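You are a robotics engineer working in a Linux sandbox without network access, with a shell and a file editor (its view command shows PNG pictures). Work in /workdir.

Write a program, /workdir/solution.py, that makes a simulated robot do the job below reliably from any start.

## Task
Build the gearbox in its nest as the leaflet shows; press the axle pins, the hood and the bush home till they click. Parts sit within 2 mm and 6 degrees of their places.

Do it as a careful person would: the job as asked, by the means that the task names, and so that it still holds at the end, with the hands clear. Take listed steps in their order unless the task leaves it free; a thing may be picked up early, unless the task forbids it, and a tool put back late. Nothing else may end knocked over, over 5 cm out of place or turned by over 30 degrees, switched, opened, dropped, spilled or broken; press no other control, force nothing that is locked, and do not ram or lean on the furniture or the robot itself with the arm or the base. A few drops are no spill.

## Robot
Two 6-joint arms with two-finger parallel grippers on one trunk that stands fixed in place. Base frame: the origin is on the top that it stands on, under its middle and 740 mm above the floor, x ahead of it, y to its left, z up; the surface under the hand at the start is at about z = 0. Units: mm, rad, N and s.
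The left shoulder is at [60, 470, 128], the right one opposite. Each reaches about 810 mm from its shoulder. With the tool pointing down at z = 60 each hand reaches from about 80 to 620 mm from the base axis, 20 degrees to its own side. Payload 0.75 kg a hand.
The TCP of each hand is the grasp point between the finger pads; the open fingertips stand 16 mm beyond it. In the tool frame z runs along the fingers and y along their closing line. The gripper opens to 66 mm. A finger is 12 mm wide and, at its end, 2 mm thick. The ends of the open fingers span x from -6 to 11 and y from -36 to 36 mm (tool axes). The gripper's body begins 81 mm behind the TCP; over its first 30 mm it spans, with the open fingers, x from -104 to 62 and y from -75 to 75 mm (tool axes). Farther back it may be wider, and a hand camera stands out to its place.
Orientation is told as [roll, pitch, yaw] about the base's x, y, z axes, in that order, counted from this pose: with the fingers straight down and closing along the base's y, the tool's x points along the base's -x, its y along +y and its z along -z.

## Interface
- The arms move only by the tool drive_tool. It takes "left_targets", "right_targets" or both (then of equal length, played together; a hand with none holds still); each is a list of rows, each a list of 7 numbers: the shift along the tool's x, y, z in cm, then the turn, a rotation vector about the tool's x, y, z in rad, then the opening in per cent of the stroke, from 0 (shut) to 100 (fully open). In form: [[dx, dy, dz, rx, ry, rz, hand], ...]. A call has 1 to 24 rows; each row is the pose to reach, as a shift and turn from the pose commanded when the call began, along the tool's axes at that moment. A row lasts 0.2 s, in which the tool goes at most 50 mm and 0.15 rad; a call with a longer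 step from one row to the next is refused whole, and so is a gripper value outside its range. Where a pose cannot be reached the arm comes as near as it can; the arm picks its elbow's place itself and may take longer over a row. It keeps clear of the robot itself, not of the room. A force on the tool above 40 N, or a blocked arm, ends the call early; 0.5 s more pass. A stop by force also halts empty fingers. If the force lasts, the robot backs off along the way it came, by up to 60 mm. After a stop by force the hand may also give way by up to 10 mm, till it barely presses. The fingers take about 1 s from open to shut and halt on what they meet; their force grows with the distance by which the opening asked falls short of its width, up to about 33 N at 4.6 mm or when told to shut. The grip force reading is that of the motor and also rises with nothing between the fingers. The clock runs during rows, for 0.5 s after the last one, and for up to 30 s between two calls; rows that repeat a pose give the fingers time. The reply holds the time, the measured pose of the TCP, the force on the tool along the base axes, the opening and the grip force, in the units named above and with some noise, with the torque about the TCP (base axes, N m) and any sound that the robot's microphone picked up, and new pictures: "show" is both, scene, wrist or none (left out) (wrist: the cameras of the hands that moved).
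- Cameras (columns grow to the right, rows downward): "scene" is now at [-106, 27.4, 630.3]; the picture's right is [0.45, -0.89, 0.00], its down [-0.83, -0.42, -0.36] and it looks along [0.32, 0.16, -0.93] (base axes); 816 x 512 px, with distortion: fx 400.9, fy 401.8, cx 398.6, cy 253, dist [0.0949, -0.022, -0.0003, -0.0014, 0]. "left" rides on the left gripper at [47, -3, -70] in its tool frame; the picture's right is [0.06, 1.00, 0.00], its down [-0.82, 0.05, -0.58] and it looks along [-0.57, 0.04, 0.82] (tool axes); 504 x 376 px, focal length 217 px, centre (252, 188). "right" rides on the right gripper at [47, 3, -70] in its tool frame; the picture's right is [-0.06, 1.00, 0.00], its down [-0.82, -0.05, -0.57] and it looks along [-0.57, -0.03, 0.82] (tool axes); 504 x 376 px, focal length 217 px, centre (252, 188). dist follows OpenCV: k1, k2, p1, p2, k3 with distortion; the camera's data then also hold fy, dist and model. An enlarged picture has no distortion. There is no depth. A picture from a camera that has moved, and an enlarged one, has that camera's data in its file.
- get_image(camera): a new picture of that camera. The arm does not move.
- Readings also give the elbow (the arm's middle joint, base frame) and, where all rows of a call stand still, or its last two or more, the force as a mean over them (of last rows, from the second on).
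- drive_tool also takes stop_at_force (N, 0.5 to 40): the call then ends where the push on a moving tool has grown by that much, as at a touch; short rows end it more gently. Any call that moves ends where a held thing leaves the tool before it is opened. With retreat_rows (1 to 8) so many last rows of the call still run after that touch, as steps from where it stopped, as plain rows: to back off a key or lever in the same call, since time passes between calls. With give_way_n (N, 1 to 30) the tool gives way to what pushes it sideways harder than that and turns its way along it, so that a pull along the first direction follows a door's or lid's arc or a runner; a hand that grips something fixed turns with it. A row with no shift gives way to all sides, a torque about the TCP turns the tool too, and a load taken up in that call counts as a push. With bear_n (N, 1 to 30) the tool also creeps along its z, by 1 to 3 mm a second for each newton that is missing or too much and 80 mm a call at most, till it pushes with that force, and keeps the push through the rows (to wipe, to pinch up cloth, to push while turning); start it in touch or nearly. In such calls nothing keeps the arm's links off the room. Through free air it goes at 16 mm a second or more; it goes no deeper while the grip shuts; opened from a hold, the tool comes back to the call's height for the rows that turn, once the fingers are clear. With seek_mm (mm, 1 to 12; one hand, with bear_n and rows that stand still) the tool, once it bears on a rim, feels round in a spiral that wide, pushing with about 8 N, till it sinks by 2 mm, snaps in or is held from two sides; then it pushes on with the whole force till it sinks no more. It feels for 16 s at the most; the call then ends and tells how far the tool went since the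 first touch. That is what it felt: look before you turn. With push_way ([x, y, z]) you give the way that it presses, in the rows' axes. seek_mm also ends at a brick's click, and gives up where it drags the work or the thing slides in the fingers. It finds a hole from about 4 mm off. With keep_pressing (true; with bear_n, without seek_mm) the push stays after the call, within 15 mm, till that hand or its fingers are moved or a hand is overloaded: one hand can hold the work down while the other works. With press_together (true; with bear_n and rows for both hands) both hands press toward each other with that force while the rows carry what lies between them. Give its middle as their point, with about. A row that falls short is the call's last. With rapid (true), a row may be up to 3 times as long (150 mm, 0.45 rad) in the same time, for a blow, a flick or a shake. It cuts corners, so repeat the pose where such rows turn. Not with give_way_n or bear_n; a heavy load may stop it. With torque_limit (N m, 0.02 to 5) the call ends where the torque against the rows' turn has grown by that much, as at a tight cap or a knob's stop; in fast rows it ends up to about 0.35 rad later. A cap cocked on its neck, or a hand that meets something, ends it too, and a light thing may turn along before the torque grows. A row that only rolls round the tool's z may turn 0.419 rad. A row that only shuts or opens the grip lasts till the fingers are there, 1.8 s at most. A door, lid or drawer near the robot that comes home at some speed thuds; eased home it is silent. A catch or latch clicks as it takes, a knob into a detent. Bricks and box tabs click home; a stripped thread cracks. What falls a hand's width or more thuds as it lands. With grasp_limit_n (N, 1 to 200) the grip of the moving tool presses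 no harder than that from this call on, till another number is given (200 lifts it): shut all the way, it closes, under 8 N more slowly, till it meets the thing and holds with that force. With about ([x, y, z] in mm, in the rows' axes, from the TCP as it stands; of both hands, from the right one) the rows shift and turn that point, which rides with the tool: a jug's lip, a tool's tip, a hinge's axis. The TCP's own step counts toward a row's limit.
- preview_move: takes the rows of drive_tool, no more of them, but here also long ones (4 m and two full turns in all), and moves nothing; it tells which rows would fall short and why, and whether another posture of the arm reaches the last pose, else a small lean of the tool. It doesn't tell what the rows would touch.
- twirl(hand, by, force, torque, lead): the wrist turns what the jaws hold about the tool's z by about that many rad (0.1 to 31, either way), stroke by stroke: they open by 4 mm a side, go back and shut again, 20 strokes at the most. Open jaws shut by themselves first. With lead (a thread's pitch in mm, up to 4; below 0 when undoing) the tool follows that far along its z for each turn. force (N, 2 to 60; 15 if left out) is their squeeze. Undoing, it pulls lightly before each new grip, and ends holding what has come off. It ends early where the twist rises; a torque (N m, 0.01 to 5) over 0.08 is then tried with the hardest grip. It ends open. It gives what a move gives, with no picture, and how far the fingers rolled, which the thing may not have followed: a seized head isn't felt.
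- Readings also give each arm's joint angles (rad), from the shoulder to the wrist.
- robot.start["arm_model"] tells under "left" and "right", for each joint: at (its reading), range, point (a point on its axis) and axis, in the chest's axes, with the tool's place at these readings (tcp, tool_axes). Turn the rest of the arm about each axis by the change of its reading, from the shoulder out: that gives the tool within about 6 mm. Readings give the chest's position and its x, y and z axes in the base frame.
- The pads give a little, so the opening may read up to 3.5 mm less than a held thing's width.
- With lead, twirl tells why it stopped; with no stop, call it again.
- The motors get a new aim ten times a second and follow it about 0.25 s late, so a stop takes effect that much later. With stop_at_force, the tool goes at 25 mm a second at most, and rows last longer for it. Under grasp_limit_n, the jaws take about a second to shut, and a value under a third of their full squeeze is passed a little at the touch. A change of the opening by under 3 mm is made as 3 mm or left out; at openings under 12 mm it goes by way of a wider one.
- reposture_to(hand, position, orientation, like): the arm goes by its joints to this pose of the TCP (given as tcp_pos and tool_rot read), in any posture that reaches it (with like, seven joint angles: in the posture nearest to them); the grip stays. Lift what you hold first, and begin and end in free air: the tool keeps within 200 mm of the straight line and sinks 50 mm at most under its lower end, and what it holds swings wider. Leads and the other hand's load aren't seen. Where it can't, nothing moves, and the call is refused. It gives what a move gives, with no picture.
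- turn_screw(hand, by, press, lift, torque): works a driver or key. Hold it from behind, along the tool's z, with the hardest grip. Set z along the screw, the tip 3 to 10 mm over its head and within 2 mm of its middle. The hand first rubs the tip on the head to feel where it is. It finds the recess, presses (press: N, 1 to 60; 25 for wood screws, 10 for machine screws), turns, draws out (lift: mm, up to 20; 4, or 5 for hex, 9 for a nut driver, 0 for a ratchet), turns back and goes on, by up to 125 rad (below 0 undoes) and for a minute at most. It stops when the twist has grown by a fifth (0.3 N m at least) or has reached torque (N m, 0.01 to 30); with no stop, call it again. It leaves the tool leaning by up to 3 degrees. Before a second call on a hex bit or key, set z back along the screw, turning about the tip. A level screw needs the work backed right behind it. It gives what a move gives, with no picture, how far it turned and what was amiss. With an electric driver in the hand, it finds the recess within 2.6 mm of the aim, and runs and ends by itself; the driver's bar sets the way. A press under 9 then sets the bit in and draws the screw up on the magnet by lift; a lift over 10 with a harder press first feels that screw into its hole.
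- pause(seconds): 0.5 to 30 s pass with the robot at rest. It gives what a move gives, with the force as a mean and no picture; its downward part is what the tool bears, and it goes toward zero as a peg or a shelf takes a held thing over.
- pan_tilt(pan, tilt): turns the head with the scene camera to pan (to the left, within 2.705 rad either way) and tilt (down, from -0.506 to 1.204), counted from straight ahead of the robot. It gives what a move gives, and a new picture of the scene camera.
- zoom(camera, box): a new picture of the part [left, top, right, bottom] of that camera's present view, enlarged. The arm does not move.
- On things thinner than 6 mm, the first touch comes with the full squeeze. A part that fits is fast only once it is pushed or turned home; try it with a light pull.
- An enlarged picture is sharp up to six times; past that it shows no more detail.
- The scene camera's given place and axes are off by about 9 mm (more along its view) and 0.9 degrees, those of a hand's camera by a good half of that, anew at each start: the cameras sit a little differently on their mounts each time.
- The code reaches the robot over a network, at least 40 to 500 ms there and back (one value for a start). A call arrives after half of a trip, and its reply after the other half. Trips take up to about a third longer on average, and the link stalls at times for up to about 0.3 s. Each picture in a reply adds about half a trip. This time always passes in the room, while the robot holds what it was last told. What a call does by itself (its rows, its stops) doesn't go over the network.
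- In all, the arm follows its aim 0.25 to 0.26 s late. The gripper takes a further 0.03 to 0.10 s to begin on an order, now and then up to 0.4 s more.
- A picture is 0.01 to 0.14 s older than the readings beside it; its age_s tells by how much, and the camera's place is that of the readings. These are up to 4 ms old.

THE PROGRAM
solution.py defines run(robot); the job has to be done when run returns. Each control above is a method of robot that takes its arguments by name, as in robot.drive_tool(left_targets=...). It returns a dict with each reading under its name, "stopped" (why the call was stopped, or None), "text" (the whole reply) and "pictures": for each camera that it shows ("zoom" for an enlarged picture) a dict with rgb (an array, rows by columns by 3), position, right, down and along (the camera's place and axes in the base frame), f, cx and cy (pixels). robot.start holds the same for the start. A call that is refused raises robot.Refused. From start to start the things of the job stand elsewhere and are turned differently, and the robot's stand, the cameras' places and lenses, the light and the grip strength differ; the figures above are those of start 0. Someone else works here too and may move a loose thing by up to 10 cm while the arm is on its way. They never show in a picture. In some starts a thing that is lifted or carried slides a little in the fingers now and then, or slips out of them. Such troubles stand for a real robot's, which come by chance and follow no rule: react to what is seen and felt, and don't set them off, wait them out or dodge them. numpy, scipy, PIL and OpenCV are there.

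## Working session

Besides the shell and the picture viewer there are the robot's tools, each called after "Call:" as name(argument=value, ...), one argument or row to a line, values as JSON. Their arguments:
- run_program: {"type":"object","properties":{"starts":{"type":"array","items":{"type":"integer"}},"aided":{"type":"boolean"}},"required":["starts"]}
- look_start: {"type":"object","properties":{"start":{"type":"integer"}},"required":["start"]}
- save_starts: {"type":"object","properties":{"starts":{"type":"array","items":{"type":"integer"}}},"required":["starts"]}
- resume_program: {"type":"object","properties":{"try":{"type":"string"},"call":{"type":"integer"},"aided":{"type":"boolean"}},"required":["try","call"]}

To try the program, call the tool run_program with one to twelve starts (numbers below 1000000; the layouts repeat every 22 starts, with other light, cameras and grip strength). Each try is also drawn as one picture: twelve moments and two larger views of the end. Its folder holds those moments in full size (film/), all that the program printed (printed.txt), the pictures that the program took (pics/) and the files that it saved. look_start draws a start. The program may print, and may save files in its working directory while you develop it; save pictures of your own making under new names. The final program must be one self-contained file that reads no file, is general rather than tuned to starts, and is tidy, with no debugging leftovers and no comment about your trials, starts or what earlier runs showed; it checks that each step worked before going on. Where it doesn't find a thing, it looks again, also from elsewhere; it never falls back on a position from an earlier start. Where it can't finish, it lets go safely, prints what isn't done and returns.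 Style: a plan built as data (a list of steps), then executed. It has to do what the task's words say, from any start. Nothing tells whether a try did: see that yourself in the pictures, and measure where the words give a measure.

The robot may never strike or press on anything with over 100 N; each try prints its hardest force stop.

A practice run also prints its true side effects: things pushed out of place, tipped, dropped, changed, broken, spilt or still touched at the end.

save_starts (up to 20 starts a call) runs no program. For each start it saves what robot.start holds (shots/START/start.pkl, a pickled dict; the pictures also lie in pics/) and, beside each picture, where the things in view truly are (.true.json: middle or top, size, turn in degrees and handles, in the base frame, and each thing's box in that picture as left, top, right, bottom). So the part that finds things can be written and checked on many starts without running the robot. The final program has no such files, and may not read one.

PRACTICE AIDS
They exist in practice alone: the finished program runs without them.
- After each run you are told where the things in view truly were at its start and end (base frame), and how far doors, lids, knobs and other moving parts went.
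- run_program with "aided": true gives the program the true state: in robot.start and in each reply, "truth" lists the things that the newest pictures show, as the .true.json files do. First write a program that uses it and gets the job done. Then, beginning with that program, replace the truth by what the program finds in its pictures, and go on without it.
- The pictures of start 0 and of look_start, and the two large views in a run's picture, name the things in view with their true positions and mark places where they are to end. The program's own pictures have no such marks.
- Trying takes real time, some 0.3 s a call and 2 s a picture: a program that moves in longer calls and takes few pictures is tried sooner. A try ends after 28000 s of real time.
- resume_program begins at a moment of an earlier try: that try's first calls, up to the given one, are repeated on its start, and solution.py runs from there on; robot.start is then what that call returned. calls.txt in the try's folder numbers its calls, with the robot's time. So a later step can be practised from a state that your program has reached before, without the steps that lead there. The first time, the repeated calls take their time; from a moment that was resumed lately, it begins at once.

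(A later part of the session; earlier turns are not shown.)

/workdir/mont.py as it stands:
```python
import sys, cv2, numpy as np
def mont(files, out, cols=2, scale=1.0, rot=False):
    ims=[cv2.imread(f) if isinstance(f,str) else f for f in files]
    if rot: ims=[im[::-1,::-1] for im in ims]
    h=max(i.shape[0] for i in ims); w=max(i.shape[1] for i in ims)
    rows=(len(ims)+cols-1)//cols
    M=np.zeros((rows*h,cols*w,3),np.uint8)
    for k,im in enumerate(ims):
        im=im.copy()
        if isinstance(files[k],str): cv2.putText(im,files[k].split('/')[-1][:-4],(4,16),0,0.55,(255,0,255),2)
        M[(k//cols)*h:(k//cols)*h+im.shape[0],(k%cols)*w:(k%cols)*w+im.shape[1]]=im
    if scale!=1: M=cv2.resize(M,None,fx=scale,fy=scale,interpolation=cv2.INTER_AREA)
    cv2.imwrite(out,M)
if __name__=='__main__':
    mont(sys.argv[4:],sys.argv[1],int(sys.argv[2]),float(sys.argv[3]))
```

View /workdir/v/a.png

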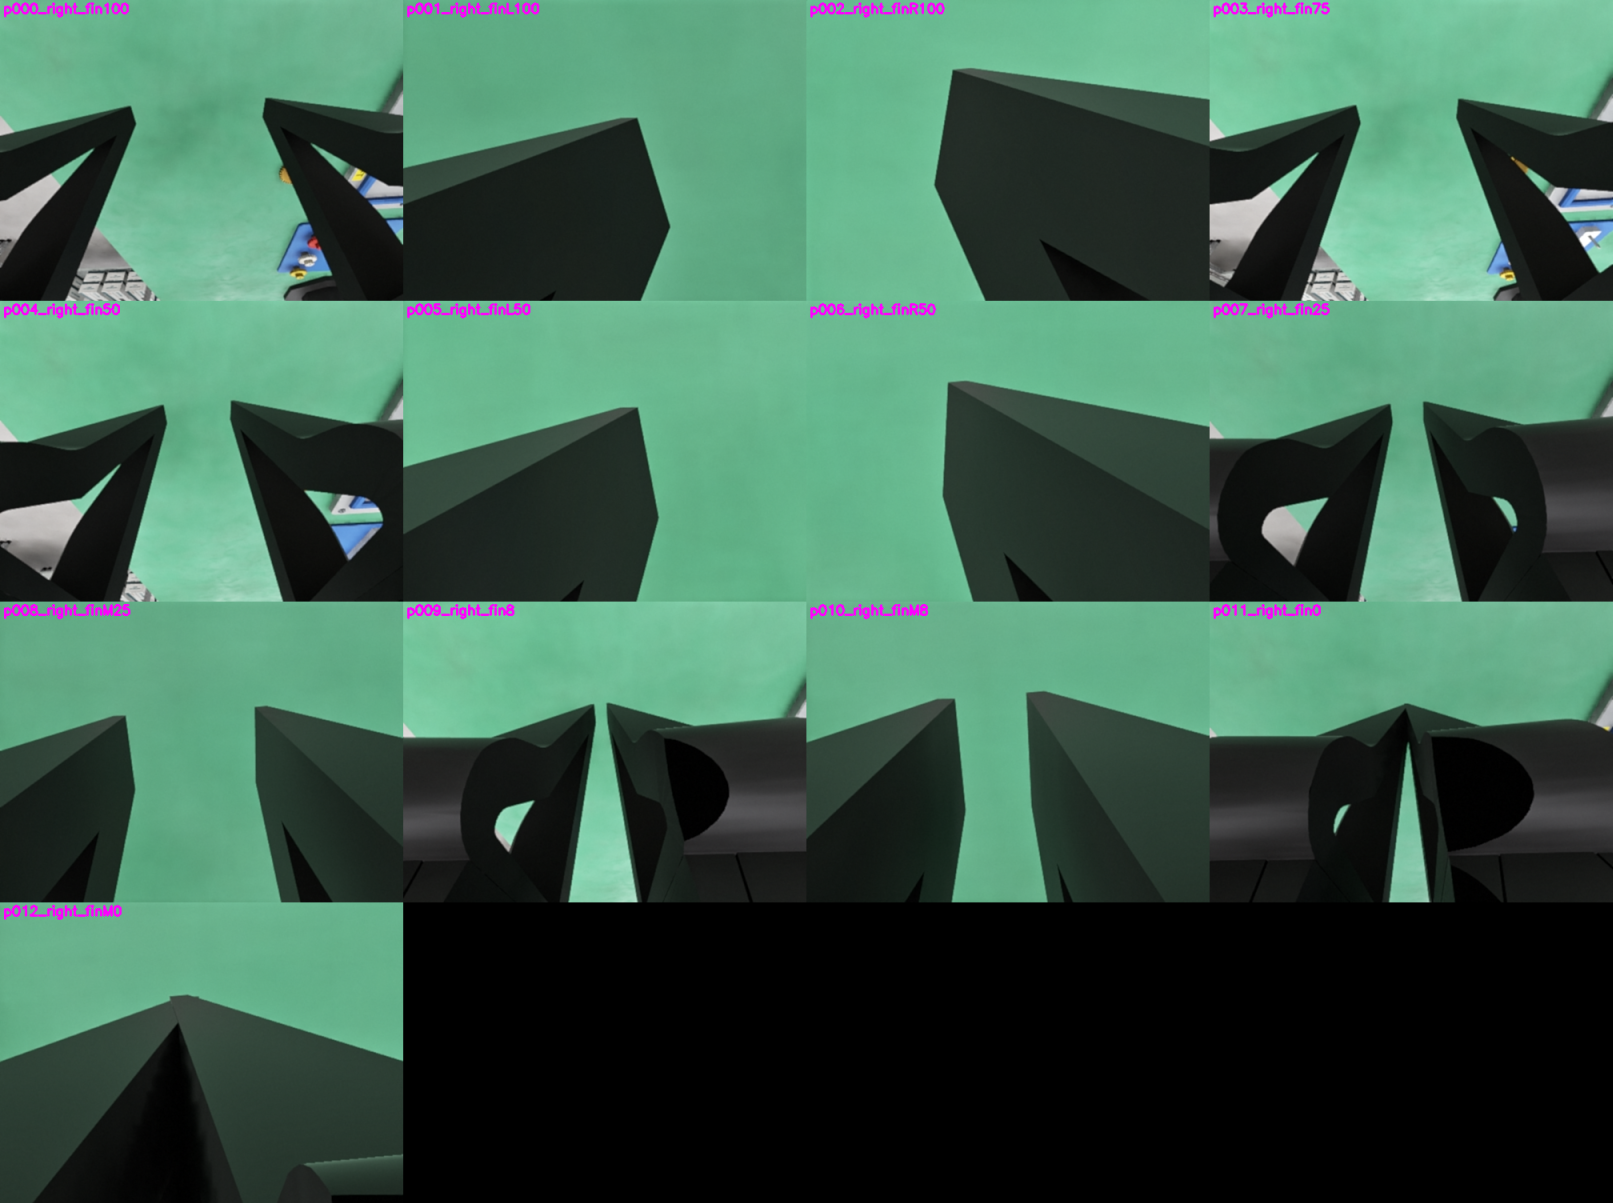

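View /workdir/v/b.png

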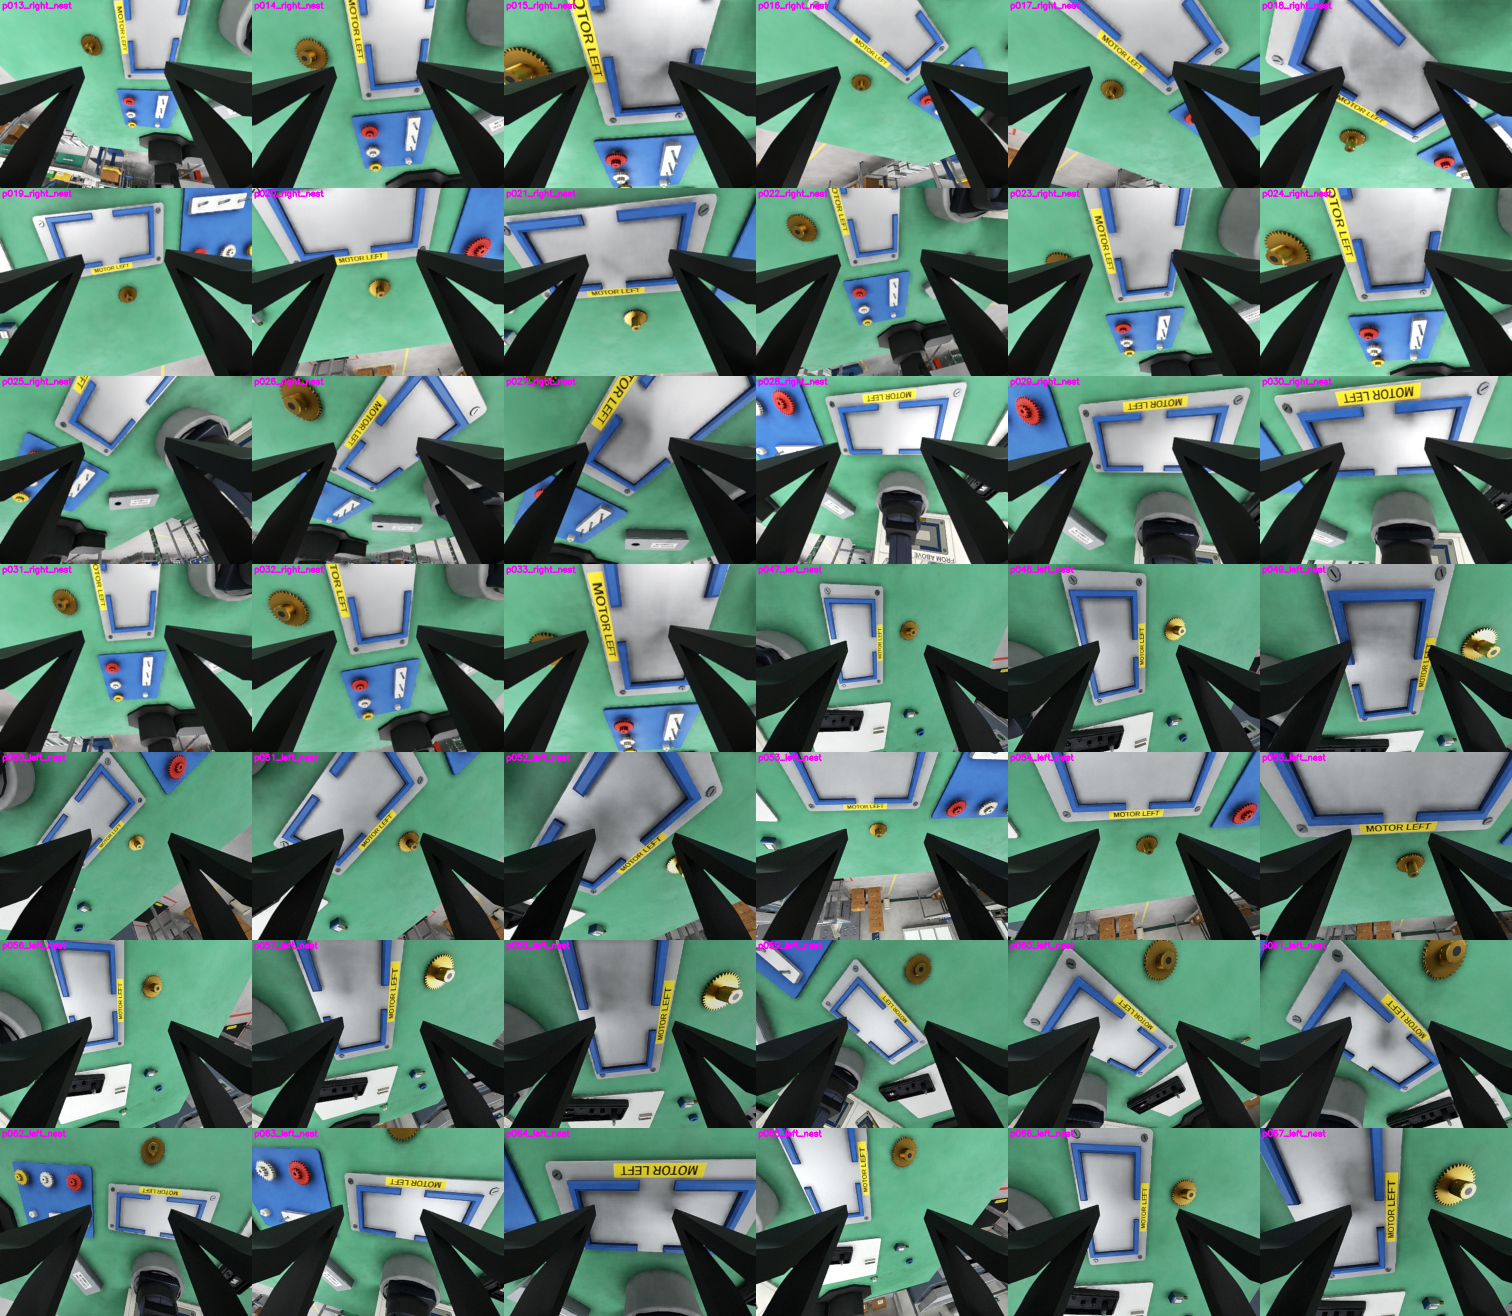

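```bash
mkdir -p /workdir/src; cd /workdir; cat > src/a_geom.py <<'EOF'
import math

import cv2
import numpy as np
from scipy.spatial.transform import Rotation

# ---------------------------------------------------------------- rigid poses

UP = np.array([0.0, 0.0, 1.0])
TOOL_DOWN = np.diag([-1.0, 1.0, -1.0])


def turn(vector):
    return cv2.Rodrigues(np.asarray(vector, float).reshape(3, 1))[0]


def turn_of(matrix):
    return Rotation.from_matrix(matrix).as_rotvec()


def pose(place=(0, 0, 0), rot=None):
    out = np.eye(4)
    out[:3, 3] = place
    if rot is not None:
        out[:3, :3] = rot
    return out


def flat_pose(x, y, z, yaw=0.0):
    return pose((x, y, z), turn((0, 0, yaw)))


def inv(t):
    return pose(-t[:3, :3].T @ t[:3, 3], t[:3, :3].T)


def carry(t, points):
    return np.asarray(points, float) @ t[:3, :3].T + t[:3, 3]


def nudged(t, step):
    """The pose shifted by step[:3] and turned about its own origin by step[3:], both in the outer axes."""
    return pose(t[:3, 3] + step[:3], turn(step[3:]) @ t[:3, :3])


def gap(a, b):
    """The step that nudges b onto a."""
    return np.r_[a[:3, 3] - b[:3, 3], turn_of(a[:3, :3] @ b[:3, :3].T)]


def yaw_of(t):
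    return math.atan2(t[1, 0], t[0, 0])


def tilt_of(t):
    return math.acos(min(1.0, max(-1.0, t[2, 2])))


def wrap(angle):
    return (angle + math.pi) % (2 * math.pi) - math.pi


def norm(v):
    return float(np.linalg.norm(v))


def unit(v):
    return v / np.maximum(np.linalg.norm(v, axis=-1, keepdims=True), 1e-12)


def spread(*sigmas):
    """Information matrix of independent errors."""
    return np.diag(1.0 / np.square(np.array(sigmas, float)))


# ---------------------------------------------------------------- shapes


def circle(r, x=0.0, y=0.0, sides=24, phase=0.0):
    a = phase + np.arange(sides) * 2 * math.pi / sides
    return np.c_[x + r * np.cos(a), y + r * np.sin(a)]


def oblong(length, width, r=0.0, x=0.0, y=0.0, steps=4):
    corners = [(1, 1), (-1, 1), (-1, -1), (1, -1)]
    if r == 0:
        return np.array([(x + i * length / 2, y + j * width / 2) for i, j in corners])
    out = []
    for k, (i, j) in enumerate(corners):
        for a in (k + np.linspace(0, 1, steps + 1)) * math.pi / 2:
            out.append((x + i * (length / 2 - r) + r * math.cos(a), y + j * (width / 2 - r) + r * math.sin(a)))
    return np.array(out)


class Shape:
    """Four-sided faces that hide things, and the edges between them that a picture can show."""

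    def __init__(self):
        self.quads, self.colours, self.rows = [], [], []

    def loft(self, levels, colour, place=None, ends=(True, True), mute=(), edges=True):
        """A skin over outlines [(outline, z), ...] that run up the outside, over the top and down any inside."""
        rings = [np.c_[o, np.full(len(o), z)] if z is not None else np.asarray(o, float) for o, z in levels]
        first = int(ends[0])
        if ends[0]:
            rings.insert(0, np.tile(rings[0].mean(0), (len(rings[0]), 1)))
        if ends[1]:
            rings.append(np.tile(rings[-1].mean(0), (len(rings[0]), 1)))
        rings = np.array(rings if place is None else [carry(place, r) for r in rings])
        ahead = np.roll(rings, -1, 1)
        quads = np.stack([rings[:-1], ahead[:-1], ahead[1:], rings[1:]], 2)
        normals = unit(np.cross(quads[:, :, 2] - quads[:, :, 0], quads[:, :, 3] - quads[:, :, 1]))
        self.quads.append(quads.reshape(-1, 4, 3))
        self.colours += [colour] * (quads.shape[0] * quads.shape[1])
        if not edges:
            return self
        for k in range(first, first + len(levels)):
            if k - first not in mute:
                below, above = normals[max(k - 1, 0)], normals[min(k, len(normals) - 1)]
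                self._edges(rings[k], ahead[k], below, above, np.ones(len(below)))
        for k in range(first, first + len(levels) - 1):
            before = np.roll(normals[k], 1, 0)
            self._edges(rings[k], rings[k + 1], before, normals[k], (before * normals[k]).sum(1) < 0.6)
        return self

    def lathe(self, profile, colour, x=0.0, y=0.0, sides=24, **more):
        return self.loft([(circle(r, x, y, sides), z) for r, z in profile], colour, **more)

    def block(self, xs, ys, zs, colour, **more):
        outline = oblong(xs[1] - xs[0], ys[1] - ys[0], 0, sum(xs) / 2, sum(ys) / 2)
        return self.loft([(outline, zs[0]), (outline, zs[1])], colour, **more)

    def decal(self, outline, z, colour):
        return self.loft([(outline, z + 0.02)], colour, ends=(False, True))

    def _edges(self, a, b, n1, n2, sharp):
        self.rows.append(np.c_[a, b, n1, n2, sharp])

    def done(self):
        self.quads = np.concatenate(self.quads)
        self.colours = np.array(self.colours, float)
        rows = np.concatenate(self.rows) if self.rows else np.zeros((0, 13))
        self.a, self.b, self.n1, self.n2, self.sharp = rows[:, :3], rows[:, 3:6], rows[:, 6:9], rows[:, 9:12], rows[:, 12] > 0
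        self.normals = unit(np.cross(self.quads[:, 2] - self.quads[:, 0], self.quads[:, 3] - self.quads[:, 1]))
        corners = self.quads.reshape(-1, 3)
        self.low, self.high = corners.min(0), corners.max(0)
        self.middle = (self.low + self.high) / 2
        self.radius = float(np.linalg.norm(corners - self.middle, axis=1).max())
        return self

    def hits(self, eye, points):
        """For rays from eye to points: the share of the way at which the first face is met, and that face."""
        height = ((self.quads[:, 0] - eye) * self.normals).sum(1)
        front = np.flatnonzero(height < -1e-6)
        share, face = np.full(len(points), np.inf), np.full(len(points), -1)
        rays = points - eye
        to_middle = self.middle - eye
        along = unit(rays) @ to_middle
        near = np.flatnonzero(to_middle @ to_middle - along ** 2 < self.radius ** 2)
        if len(front) == 0 or len(near) == 0:
            return share, face
        q = self.quads[front] - eye
        walls = np.cross(np.roll(q, -1, 1), q).astype(np.float32)
        rays32 = rays[near].astype(np.float32)
        inside = rays32 @ walls[:, 0].T >= 0
        for k in (1, 2, 3):
            inside &= rays32 @ walls[:, k].T >= 0
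        i, j = np.nonzero(inside)
        t = height[front[j]] / np.minimum((rays[near[i]] * self.normals[front[j]]).sum(1), -1e-9)
        order = np.argsort(-t)
        share[near[i[order]]] = t[order]
        face[near[i[order]]] = front[j[order]]
        return share, face

    def hides(self, eye, points, slack=0.25):
        share = self.hits(eye, points)[0]
        return share < 1 - slack / np.linalg.norm(points - eye, axis=1)


# ---------------------------------------------------------------- pictures


class View:
    """A pinhole picture; frame is the camera's pose (x right, y down, z along)."""

    def __init__(self, picture):
        self.rgb = np.ascontiguousarray(picture["rgb"])
        self.f, self.cx, self.cy = float(picture["f"]), float(picture["cx"]), float(picture["cy"])
        self.height, self.width = self.rgb.shape[:2]
        self.lens = None
        if picture.get("dist") is not None and np.any(picture["dist"]):
            matrix = np.array([[self.f, 0, self.cx - 0.5], [0, picture.get("fy", self.f), self.cy - 0.5], [0, 0, 1]])
            plain = np.array([[self.f, 0, self.cx - 0.5], [0, self.f, self.cy - 0.5], [0, 0, 1]])
            self.lens = (matrix, np.array(picture["dist"], float))
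            self.rgb = cv2.undistort(self.rgb, *self.lens, None, plain)
        axes = np.array([picture["right"], picture["down"], picture["along"]], float).T
        self.read = pose(picture["position"], Rotation.from_matrix(axes).as_matrix())
        self.frame = self.read
        self.covers = []
        self._levels = {}

    def project(self, points):
        """Pixels (array indices) and depths of points."""
        c = carry(inv(self.frame), points)
        z = np.maximum(c[..., 2], 1e-3)
        return np.stack([self.cx - 0.5 + self.f * c[..., 0] / z, self.cy - 0.5 + self.f * c[..., 1] / z], -1), c[..., 2]

    def rays(self, pixels):
        pixels = np.asarray(pixels, float)
        x, y = (pixels[..., 0] + 0.5 - self.cx) / self.f, (pixels[..., 1] + 0.5 - self.cy) / self.f
        return np.stack([x, y, np.ones_like(x)], -1) @ self.frame[:3, :3].T

    def on_level(self, pixels, z):
        rays = self.rays(pixels)
        return self.frame[:3, 3] + rays * ((z - self.frame[2, 3]) / rays[..., 2:])

    def inside(self, pixels, margin=2):
        u, v = pixels[..., 0], pixels[..., 1]
        return (u > margin) & (v > margin) & (u < self.width - 1 - margin) & (v < self.height - 1 - margin)

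    def sample(self, pixels, blur=0):
        if blur not in self._levels:
            image = self.rgb.astype(np.float32)
            self._levels[blur] = cv2.GaussianBlur(image, (0, 0), blur) if blur else image
        grid = np.asarray(pixels, np.float32).reshape(len(pixels), -1, 2)
        out = cv2.remap(self._levels[blur], grid, None, cv2.INTER_LINEAR, borderMode=cv2.BORDER_REPLICATE)
        return out.reshape(pixels.shape[:-1] + (3,))

    def clear(self, points, others=()):
        """Which points lie in the picture with nothing known in front of them."""
        pixels, depth = self.project(points)
        ok = (depth > 5) & self.inside(pixels)
        for shape, where in list(self.covers) + list(others):
            if ok.any():
                back = inv(where)
                ok[ok] = ~shape.hides(carry(back, self.frame[:3, 3]), carry(back, points[ok]))
        return ok
EOF
cat > src/b_fit.py <<'EOF'


# ---------------------------------------------------------------- fitting shapes to pictures


def edge_points(shape, where, view, pitch=5.0, others=(), most=500):
    """Points along the shape's edges that the view should show: (edge, share along it)."""
    eye = carry(inv(where), view.frame[:3, 3])
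    sight = unit(eye - (shape.a + shape.b) / 2)
    f1, f2 = (sight * shape.n1).sum(1) > 0.02, (sight * shape.n2).sum(1) > 0.02
    edges = np.flatnonzero((f1 ^ f2) | (shape.sharp & f1 & f2))
    (pa, da), (pb, db) = view.project(carry(where, shape.a[edges])), view.project(carry(where, shape.b[edges]))
    size = np.array([view.width, view.height])
    shown = (np.minimum(da, db) > 5) & (np.maximum(pa, pb) > 0).all(1) & (np.minimum(pa, pb) < size).all(1)
    edges, lengths = edges[shown], np.minimum(np.linalg.norm(pa - pb, axis=1)[shown], 3000.0)
    if len(edges) == 0:
        return edges, np.zeros(0)
    ends = np.cumsum(lengths)
    marks = np.arange(pitch / 2, ends[-1], pitch)
    k = np.searchsorted(ends, marks)
    edge, share = edges[k], 1 - (ends[k] - marks) / lengths[k]
    points = shape.a[edge] + share[:, None] * (shape.b[edge] - shape.a[edge])
    keep = np.flatnonzero(view.inside(view.project(carry(where, points))[0]))
    keep = keep[np.linspace(0, len(keep) - 1, min(len(keep), 2 * most)).astype(int)]
    keep = keep[view.clear(carry(where, points[keep]), [(shape, where)] + list(others))]
    keep = keep[np.linspace(0, len(keep) - 1, min(len(keep), most)).astype(int)]
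    return edge[keep], share[keep]


class Probe:
    """Brightness and colour steps found across the expected edges of a shape in one view."""

    def __init__(self, shape, where, view, reach, others=(), pitch=4.0, most=500):
        self.view = view
        self.edge, self.share = edge_points(shape, where, view, pitch, others, most)
        self.count = len(self.edge)
        if self.count == 0:
            return
        run = shape.b[self.edge] - shape.a[self.edge]
        self.points = shape.a[self.edge] + self.share[:, None] * run
        self.pixels = view.project(carry(where, self.points))[0]
        along = unit(view.project(carry(where, self.points + 0.05 * unit(run)))[0] - self.pixels)
        self.across = np.c_[-along[:, 1], along[:, 0]]
        step = max(1.0, reach / 16)
        offsets = np.arange(-int(reach / step) - 4, int(reach / step) + 5) * step
        side = np.arange(-2, 3) * (1.5 if view.f > 600 else 1.0) * step
        grid = (self.pixels[:, None, None] + offsets[None, :, None, None] * self.across[:, None, None]
                + side[None, None, :, None] * along[:, None, None])
        profile = view.sample(grid, 0 if step < 1.5 else round(step * 0.6, 1)).mean(2)
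        slope = (profile[:, 3:-1] - profile[:, 1:-3]) * 0.3 + (profile[:, 4:] - profile[:, :-4]) * 0.1
        slope = np.sqrt(np.square(slope).mean(2))
        level = cv2.blur(profile.mean(2), (5, 1))[:, 2:-2]
        left, mid, right = slope[:, :-2], slope[:, 1:-1], slope[:, 2:]
        floor = 0.5 + 0.012 * level[:, 1:-1] + 1.5 * np.percentile(slope, 25)
        weight = np.where((mid > left) & (mid >= right), 1 / (1 + (floor / np.maximum(mid, 1e-6)) ** 3), 0)
        offset = offsets[3:-3] + step * 0.5 * (left - right) / np.minimum(left - 2 * mid + right, -1e-6)
        best = np.argsort(-weight, 1)[:, :8]
        self.weight, self.offset = np.take_along_axis(weight, best, 1), np.take_along_axis(offset, best, 1)
        self.offset[self.weight == 0] = 1e3

    def match(self, where, sigma):
        """Weights, misses in pixels and their derivatives by a nudge of the pose."""
        view = self.view
        points = carry(where, self.points)
        pixels, depth = view.project(points)
        miss = self.offset - ((pixels - self.pixels) * self.across).sum(1)[:, None]
        like = self.weight * np.exp(-0.5 * np.square(miss / sigma))
        total = like.sum(1)
        mean = (like * miss).sum(1) / np.maximum(total, 1e-9)
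        centred = (pixels + 0.5 - [view.cx, view.cy]) / view.f
        by_point = np.c_[self.across, -(self.across * centred).sum(1)] * (view.f / np.maximum(depth, 5))[:, None]
        by_point = by_point @ view.frame[:3, :3].T
        return total / (total + 0.15), mean, np.c_[by_point, np.cross(points - where[:3, 3], by_point)], like.max(1)


class Fit:
    def __init__(self, where, score=0.0, count=0, info=None):
        self.pose, self.score, self.count = where, score, count
        self.info = np.zeros((6, 6)) if info is None else info


def refine(shape, start, views, prior, reach=3.0, others=(), anchor=None, most=500):
    """The pose near start that best lays the shape's edges on the views; reach is how far off they may be, in mm."""
    where, anchor = start, start if anchor is None else anchor
    scales = [v.f / max(norm(carry(start, shape.middle) - v.frame[:3, 3]), 40.0) for v in views]
    finest = [1.0 if v.f > 600 else 0.7 for v in views]
    width, fit = reach / 2, Fit(start)
    while True:
        last = all(width * s <= 1.3 * f for s, f in zip(scales, finest))
        probes = [Probe(shape, where, v, max(3 * width * s, 4), others, most=most) for v, s in zip(views, scales)]
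        if sum(p.count for p in probes) < 8:
            return Fit(where)
        for shrink in (1.0, 1.0, 0.8, 0.8, 0.6, 0.6, 0.5):
            info, push, score = np.zeros((6, 6)), np.zeros(6), 0.0
            for probe, scale, fine in zip(probes, scales, finest):
                if probe.count:
                    sigma = max(width * scale * shrink, fine)
                    weight, miss, jac, best = probe.match(where, sigma)
                    weight = weight / sigma ** 2 / max(2.0, probe.count / 60)
                    info += jac.T @ (jac * weight[:, None])
                    push += jac.T @ (weight * miss)
                    score += best.sum()
            where = nudged(where, np.linalg.solve(info + prior, push + prior @ gap(anchor, where)))
        count = sum(p.count for p in probes)
        fit = Fit(where, score / count, count, info)
        if last:
            return fit
        width *= 0.42
EOF
cat > dev.py <<'EOF'
import sys, glob, pickle, json, os, time
sys.path.insert(0,'/workdir/exp')
for _f in sorted(glob.glob('/workdir/src/*.py')):
    exec(compile(open(_f).read(),_f,'exec'))
from mont import mont
from plot import plot
np.set_printoptions(suppress=True,precision=2,linewidth=170)
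def load_pics(d):
    P=pickle.load(open(d+'/pics.pkl','rb'))
    for p in P:
        p['view']=View(dict(p['meta'],rgb=cv2.imread(d+'/'+p['file'])[:,:,::-1]))
    return P
def load_pic(f):
    m=json.load(open(f[:-4]+'.json')); return View(dict(m,rgb=cv2.imread(f)[:,:,::-1]))
def overlay(view,items,scale=1,gamma=1,crop=None,col=((0,0,255),(0,255,255),(255,0,255),(255,255,0)),pitch=3):
    im=view.rgb[:,:,::-1]
    if gamma!=1: im=(255*(im/255.)**gamma).astype(np.uint8)
    im=cv2.resize(im,None,fx=scale,fy=scale,interpolation=cv2.INTER_CUBIC)
    for k,(sh,T) in enumerate(items):
        e,s=edge_points(sh,T,view,pitch/scale*2,[i for j,i in enumerate(items) if j!=k],most=3000)
        if len(e)==0: continue
        px=view.project(carry(T,sh.a[e]+s[:,None]*(sh.b[e]-sh.a[e])))[0]
        for p in (px+0.5)*scale-0.5: cv2.circle(im,(int(round(p[0]*16)),int(round(p[1]*16))),10,col[k%len(col)],-1,cv2.LINE_AA,4)
    if crop: im=im[int(crop[1]*scale):int(crop[3]*scale),int(crop[0]*scale):int(crop[2]*scale)]
    return im
def grid(view,crop,scale=4,gamma=1,step=20):
    im=view.rgb[crop[1]:crop[3],crop[0]:crop[2],::-1]
    if gamma!=1: im=(255*(im/255.)**gamma).astype(np.uint8)
    im=cv2.resize(im,None,fx=scale,fy=scale,interpolation=cv2.INTER_CUBIC)
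    for u in range((crop[0]//step+1)*step,crop[2],step):
        x=int((u-crop[0]+.5)*scale); cv2.line(im,(x,0),(x,8),(0,0,255)); cv2.putText(im,str(u),(x-12,20),0,0.4,(0,0,255))
    for u in range((crop[1]//step+1)*step,crop[3],step):
        x=int((u-crop[1]+.5)*scale); cv2.line(im,(0,x),(8,x),(0,0,255)); cv2.putText(im,str(u),(10,x+4),0,0.4,(0,0,255))
    return im
def bundle(build,par,free,obs,rounds=(3,2,1.2,0.8,0.8),verbose=True,others=lambda o:()):
    """obs: list of dict(views=[..], T=pose). Fits shape parameters and every pose."""
    par=dict(par)
    for sig in rounds:
        sh=build(**par); ds=[]
        for k in free:
            q=dict(par); q[k]+=1e-3; s2=build(**q); ds.append(((s2.a-sh.a)/1e-3,(s2.b-sh.b)/1e-3))
        n=len(free); H=np.eye(n)*0.5; g=np.zeros(n); keep=[]; sc=[]
        for o in obs:
            Hp=spread(50,50,50,.3,.3,.3); gp=np.zeros(6); B=np.zeros((6,n)); tot=0;cnt=0
            for v in o['views']:
                s=sig*(2 if v.f>600 and sig>1 else 1.3 if v.f>600 else 1)
                pr=Probe(sh,o['T'],v,max(4,3*s),others(o),pitch=3,most=1200)
                if not pr.count: continue
                w,m,J,b=pr.match(o['T'],s); w=w/s**2; tot+=b.sum();cnt+=pr.count
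                bp=J[:,:3]@o['T'][:3,:3]
                Js=np.array([((da[pr.edge]*(1-pr.share[:,None])+db[pr.edge]*pr.share[:,None])*bp).sum(1) for da,db in ds]).T.reshape(len(w),n)
                Hp+=J.T@(J*w[:,None]); gp+=J.T@(w*m); B+=J.T@(Js*w[:,None]); H+=Js.T@(Js*w[:,None]); g+=Js.T@(w*m)
            Hi=np.linalg.inv(Hp); H-=B.T@Hi@B; g-=B.T@Hi@gp; keep.append((Hi,gp,B)); sc.append(tot/max(cnt,1)); o['score']=sc[-1]
        d=np.linalg.solve(H,g) if n else np.zeros(0)
        for k,x in zip(free,d): par[k]+=x
        for o,(Hi,gp,B) in zip(obs,keep): o['T']=nudged(o['T'],Hi@(gp-B@d))
    if verbose: print('score',np.round(np.mean(sc),3),' '.join(f'{k}={par[k]:.2f}({s:.2f})' for k,s in zip(free,np.sqrt(np.diag(np.linalg.inv(H))))))
    return par
EOF
python3 - <<'EOF'
from dev import *
v=load_pic('runs/004_start3/pics/004_zoom.png')
for n,p,z in [('plate',[(105,245),(637,248),(648,503),(90,497)],5),('outer',[(153,276),(587,278),(592,489),(141,487)],13),('inner',[(176,301),(564,303),(567,463),(167,461)],8),('gap',[(329,300),(411,302),(325,462),(410,463)],13),('label',[(270,248),(472,249),(472,276),(270,275)],5),('screw',[(130,268),(611,271),(618,472),(116,469)],6)]:
    print(n,v.on_level(p,z)[:,:2].round(1).tolist())
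P=load_pics('runs/007_start3')
cv2.imwrite('v/a.png',np.hstack([grid(P[33]['view'],(100,0,450,300),2),grid(P[64]['view'],(0,0,400,300),2)]))
EOF
```

```text
plate [[171.9, 105.4], [170.4, -79.3], [78.8, -78.9], [81.2, 105.4]]
outer [[156.9, 87.1], [155.9, -60.8], [81.3, -59.8], [82.2, 87.6]]
inner [[149.7, 79.5], [148.7, -53.1], [91.7, -52.4], [92.6, 80.1]]
gap [[148.0, 27.0], [147.2, -0.8], [90.7, 27.5], [90.2, -0.4]]
label [[170.7, 48.1], [170.1, -22.1], [160.0, -21.9], [160.5, 47.8]]
screw [[162.8, 96.1], [161.4, -69.9], [89.1, -69.3], [90.5, 97.2]]
```

View /workdir/v/a.png

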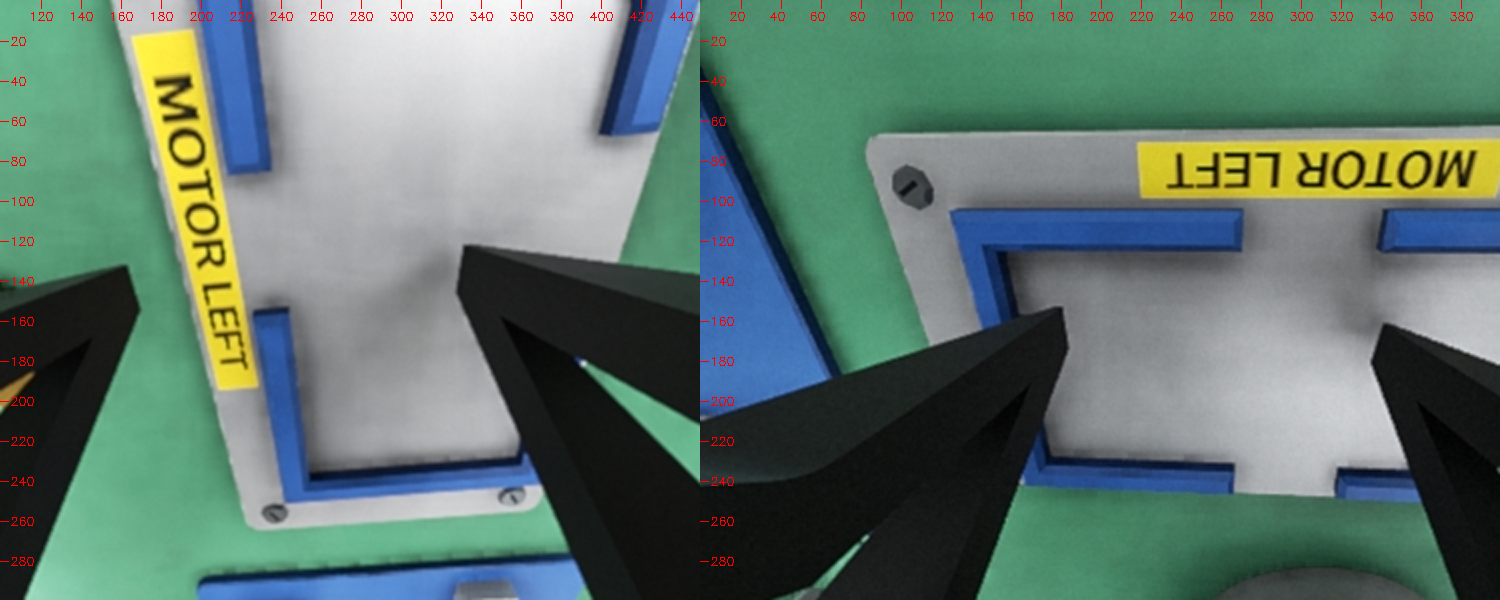

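```bash
cd /workdir; python3 - <<'EOF'
import re
s=open('src/a_geom.py').read()
s=s.replace("mute=(), edges=True):","mute=(), edges=True, crease=0.6):").replace("(before * normals[k]).sum(1) < 0.6)","(before * normals[k]).sum(1) < crease)")
open('src/a_geom.py','w').write(s)
EOF
cat > exp/fing.py <<'EOF'
from dev import *
P=load_pics('runs/007_start3')
def tool_of(r,side): return pose(r[side+'_tcp_pos'],Rotation.from_euler('xyz',r[side+'_tool_rot']).as_matrix()@TOOL_DOWN)
# corners by line fits on the silhouette
def corners(p):
    v=p['view']; g=v.rgb[:,:,1].astype(np.float32); bg=np.percentile(g,90); th=(bg+60)/2
    m=cv2.resize(g,None,fx=4,fy=4,interpolation=cv2.INTER_CUBIC)<th
    cs,_=cv2.findContours(m.astype(np.uint8),cv2.RETR_EXTERNAL,cv2.CHAIN_APPROX_NONE)
    out=[]
    for c in cs:
        if len(c)<300: continue
        a=cv2.approxPolyDP(c,4,True)[:,0]/4-0.375
        out.append(a)
    return out
for p in P:
    if 'fin' in p['tag'] and p['cam']=='zoom':
        v=p['view']; side=p['tag'].split('_')[0]
        full=[q for q in P if q['tag']==side+'_fin'+p['tag'].split('fin')[1][1:]][0]
        print(p['tag'],full['r'][side+'_opening'],[np.round(((a+.5)-[v.cx,v.cy])/v.f*100,2)[v.inside(a,3)].tolist() for a in corners(p)])
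for side in('right','left'):
    f=[q for q in P if q['tag']==side+'_fin100'][0]
    print(inv(tool_of(f['r'],side))@f['view'].read)
EOF
python3 -c "exec(open('exp/fing.py').read())"
```

```text
right_finL100 66.0 [[[-40.67, -25.67], [-42.65, -25.59], [-37.52, -15.32]]]
right_finR100 66.0 [[[36.64, -30.26], [34.89, -19.24], [38.6, -30.45]]]
right_finL50 33.0 [[[-21.71, -26.75], [-23.65, -26.69], [-19.72, -16.18]]]
right_finR50 33.0 [[[16.85, -29.13], [16.34, -18.22], [19.24, -29.22], [18.1, -29.3]]]
right_finM25 16.0 [[[-11.91, -27.33], [-13.82, -27.24], [-10.5, -16.64]], [[6.81, -28.6], [6.87, -17.73], [8.54, -28.74]]]
right_finM8 6.0 [[[-6.08, -27.69], [-7.69, -27.67], [-5.0, -16.99]], [[0.91, -28.26], [0.89, -26.8], [1.35, -17.32], [2.78, -28.38]]]
right_finM0 0.0 [[[-1.12, -27.78], [-1.3, -27.98], [-1.64, -27.96], [-2.3, -28.15], [-3.91, -27.99], [-3.93, -27.63], [-4.12, -27.5]]]
left_finL100 66.0 [[[-60.3, -8.6], [-60.67, -8.77], [-60.99, -9.21], [-61.28, -9.34], [-61.34, -9.69], [-61.24, -9.96], [-61.43, -10.55], [-62.14, -11.17], [-62.57, -11.3], [-62.8, -12.48]], [[-32.49, -15.95], [-34.16, -16.18]]]
left_finR100 66.0 [[[42.96, -12.19], [41.32, -12.23], [41.23, -12.13]]]
left_finL50 33.0 [[[-13.63, -15.05], [-15.32, -15.24]]]
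left_finR50 33.0 [[[24.75, -13.11], [23.15, -13.09]]]
left_finM25 16.0 [[[13.76, -13.53], [12.35, -4.39], [15.4, -13.53]], [[-4.05, -14.56], [-5.72, -14.74], [-4.31, -4.85]]]
left_finM8 6.0 [[[8.17, -13.84], [9.81, -13.86]], [[1.6, -14.32], [-0.09, -14.47]]]
left_finM0 0.0 [[[6.18, -13.53], [6.16, -14.11], [4.7, -14.26], [4.31, -14.09], [3.58, -14.07], [3.56, -13.65], [3.45, -13.49]]]
[[ -0.06  -0.82  -0.57  48.09]
 [  1.    -0.05  -0.03   2.79]
 [ -0.    -0.57   0.82 -69.16]
 [  0.     0.     0.     1.  ]]
[[  0.06  -0.82  -0.57  46.51]
 [  1.     0.05   0.04  -2.63]
 [ -0.    -0.58   0.82 -69.99]
 [  0.     0.     0.     1.  ]]
```

```bash
cd /workdir; python3 - <<'EOF'
s=open('dev.py').read()
old=s[s.index("        sh=build(**par); ds=[]"):s.index("        n=len(free)")]
s=s.replace(old,'''        cache={}
        def get(kw):
            key=tuple(sorted(kw.items()))
            if key not in cache:
                sh=build(**par,**kw); ds=[]
                for k in free:
                    q=dict(par); q[k]+=1e-3; s2=build(**q,**kw); ds.append(((s2.a-sh.a)/1e-3,(s2.b-sh.b)/1e-3))
                cache[key]=sh,ds
            return cache[key]
''')
s=s.replace("                s=sig*(2","                sh,ds=get(getattr(v,'kw',{}))\n                s=sig*(2")
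s=s.replace("gp=np.zeros(6); B=","gp=np.zeros(6)\n            if 'prior' in o: Hp=o['prior'].copy(); gp=Hp@gap(o['T0'],o['T'])\n            B=")
s+='''
def tool_of(r,side): return pose(r[side+'_tcp_pos'],Rotation.from_euler('xyz',r[side+'_tool_rot']).as_matrix()@TOOL_DOWN)
'''
open('dev.py','w').write(s)
EOF
cat > exp/fing2.py <<'EOF'
from dev import *
P=load_pics('runs/007_start3')
def fingers(opening,w=12.,t=1.6,y0=0.,xa=10.,xb=-6.,yi=1.5,yib=1.5,yo=12.,L=22.):
    s=Shape()
    for sg in (1,-1):
        h=opening/2+y0
        tip=np.array([(w/2,h+t,16),(-w/2,h+t,16),(-w/2,h,16),(w/2,h,16)]); root=np.array([(xa,h+yo,16-L),(xb,h+yo,16-L),(xb,h+yib,16-L),(xa,h+yi,16-L)])
        lv=[root*[1,sg,1],tip*[1,sg,1]]
        s.loft([(o[::sg],None) for o in lv],(20,20,20),mute=(0,),crease=0.9)
    return s.done()
obs=[]
for side in('right','left'):
    vs=[]
    for p in P:
        if p['tag'].startswith(side+'_fin'):
            if p['cam']!='zoom': full=p; mount=inv(tool_of(p['r'],side))@p['view'].read
            v=p['view']; v.kw={'opening':full['r'][side+'_opening']}; v.frame=mount if not vs else vs[0].frame
            if v.kw['opening']>3: vs.append(v)
    obs.append(dict(views=vs,T=np.eye(4),T0=np.eye(4),prior=spread(5,5,5,.005,.005,.005)))
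# start from the tip corners
def tipinit(v,AL,AR,op):
    d=op/(AR[0]-AL[0]); mid=np.r_[(np.array(AL)+AR)/2,1]*d
    return pose(carry(v.frame,mid)-[6,0,16])
obs[0]['T']=tipinit(obs[0]['views'][0],(-.4067,-.2567),(.3664,-.3026),66)
obs[1]['T']=tipinit(obs[1]['views'][0],(-.3249,-.1595),(.4132,-.1223),66)
par=dict(w=12.,t=1.6,y0=0.,xa=10.,xb=-6.,yi=1.5,yib=1.5,yo=12.)
par=bundle(fingers,par,['xa','xb','yi','yib','yo'],obs,rounds=(10,8,6,4,3))
par=bundle(fingers,par,list(par),obs,rounds=(4,3,2,1.2,.8,.8,.8))
for o in obs: print(gap(o['T'],np.eye(4))*[1,1,1,57.3,57.3,57.3])
mont([overlay(v,[(fingers(**par,**v.kw),o['T'])]) for o in obs for v in o['views'][:8]],'v/a.png',4,0.8)
EOF
python3 -c "exec(open('exp/fing2.py').read())"
```

```text
score 0.934 xa=10.35(0.11) xb=-14.07(0.54) yi=2.05(0.10) yib=4.78(0.26) yo=11.35(0.21)
score 0.871 w=10.07(0.02) t=1.59(0.02) y0=-0.10(0.01) xa=9.22(0.07) xb=-12.57(0.13) yi=2.28(0.02) yib=2.09(0.03) yo=11.73(0.05)
[13.98 -1.1  -1.95 -0.06 -0.16 -0.15]
[ 0.9   4.33 -6.11 -0.01  0.14 -0.21]
```

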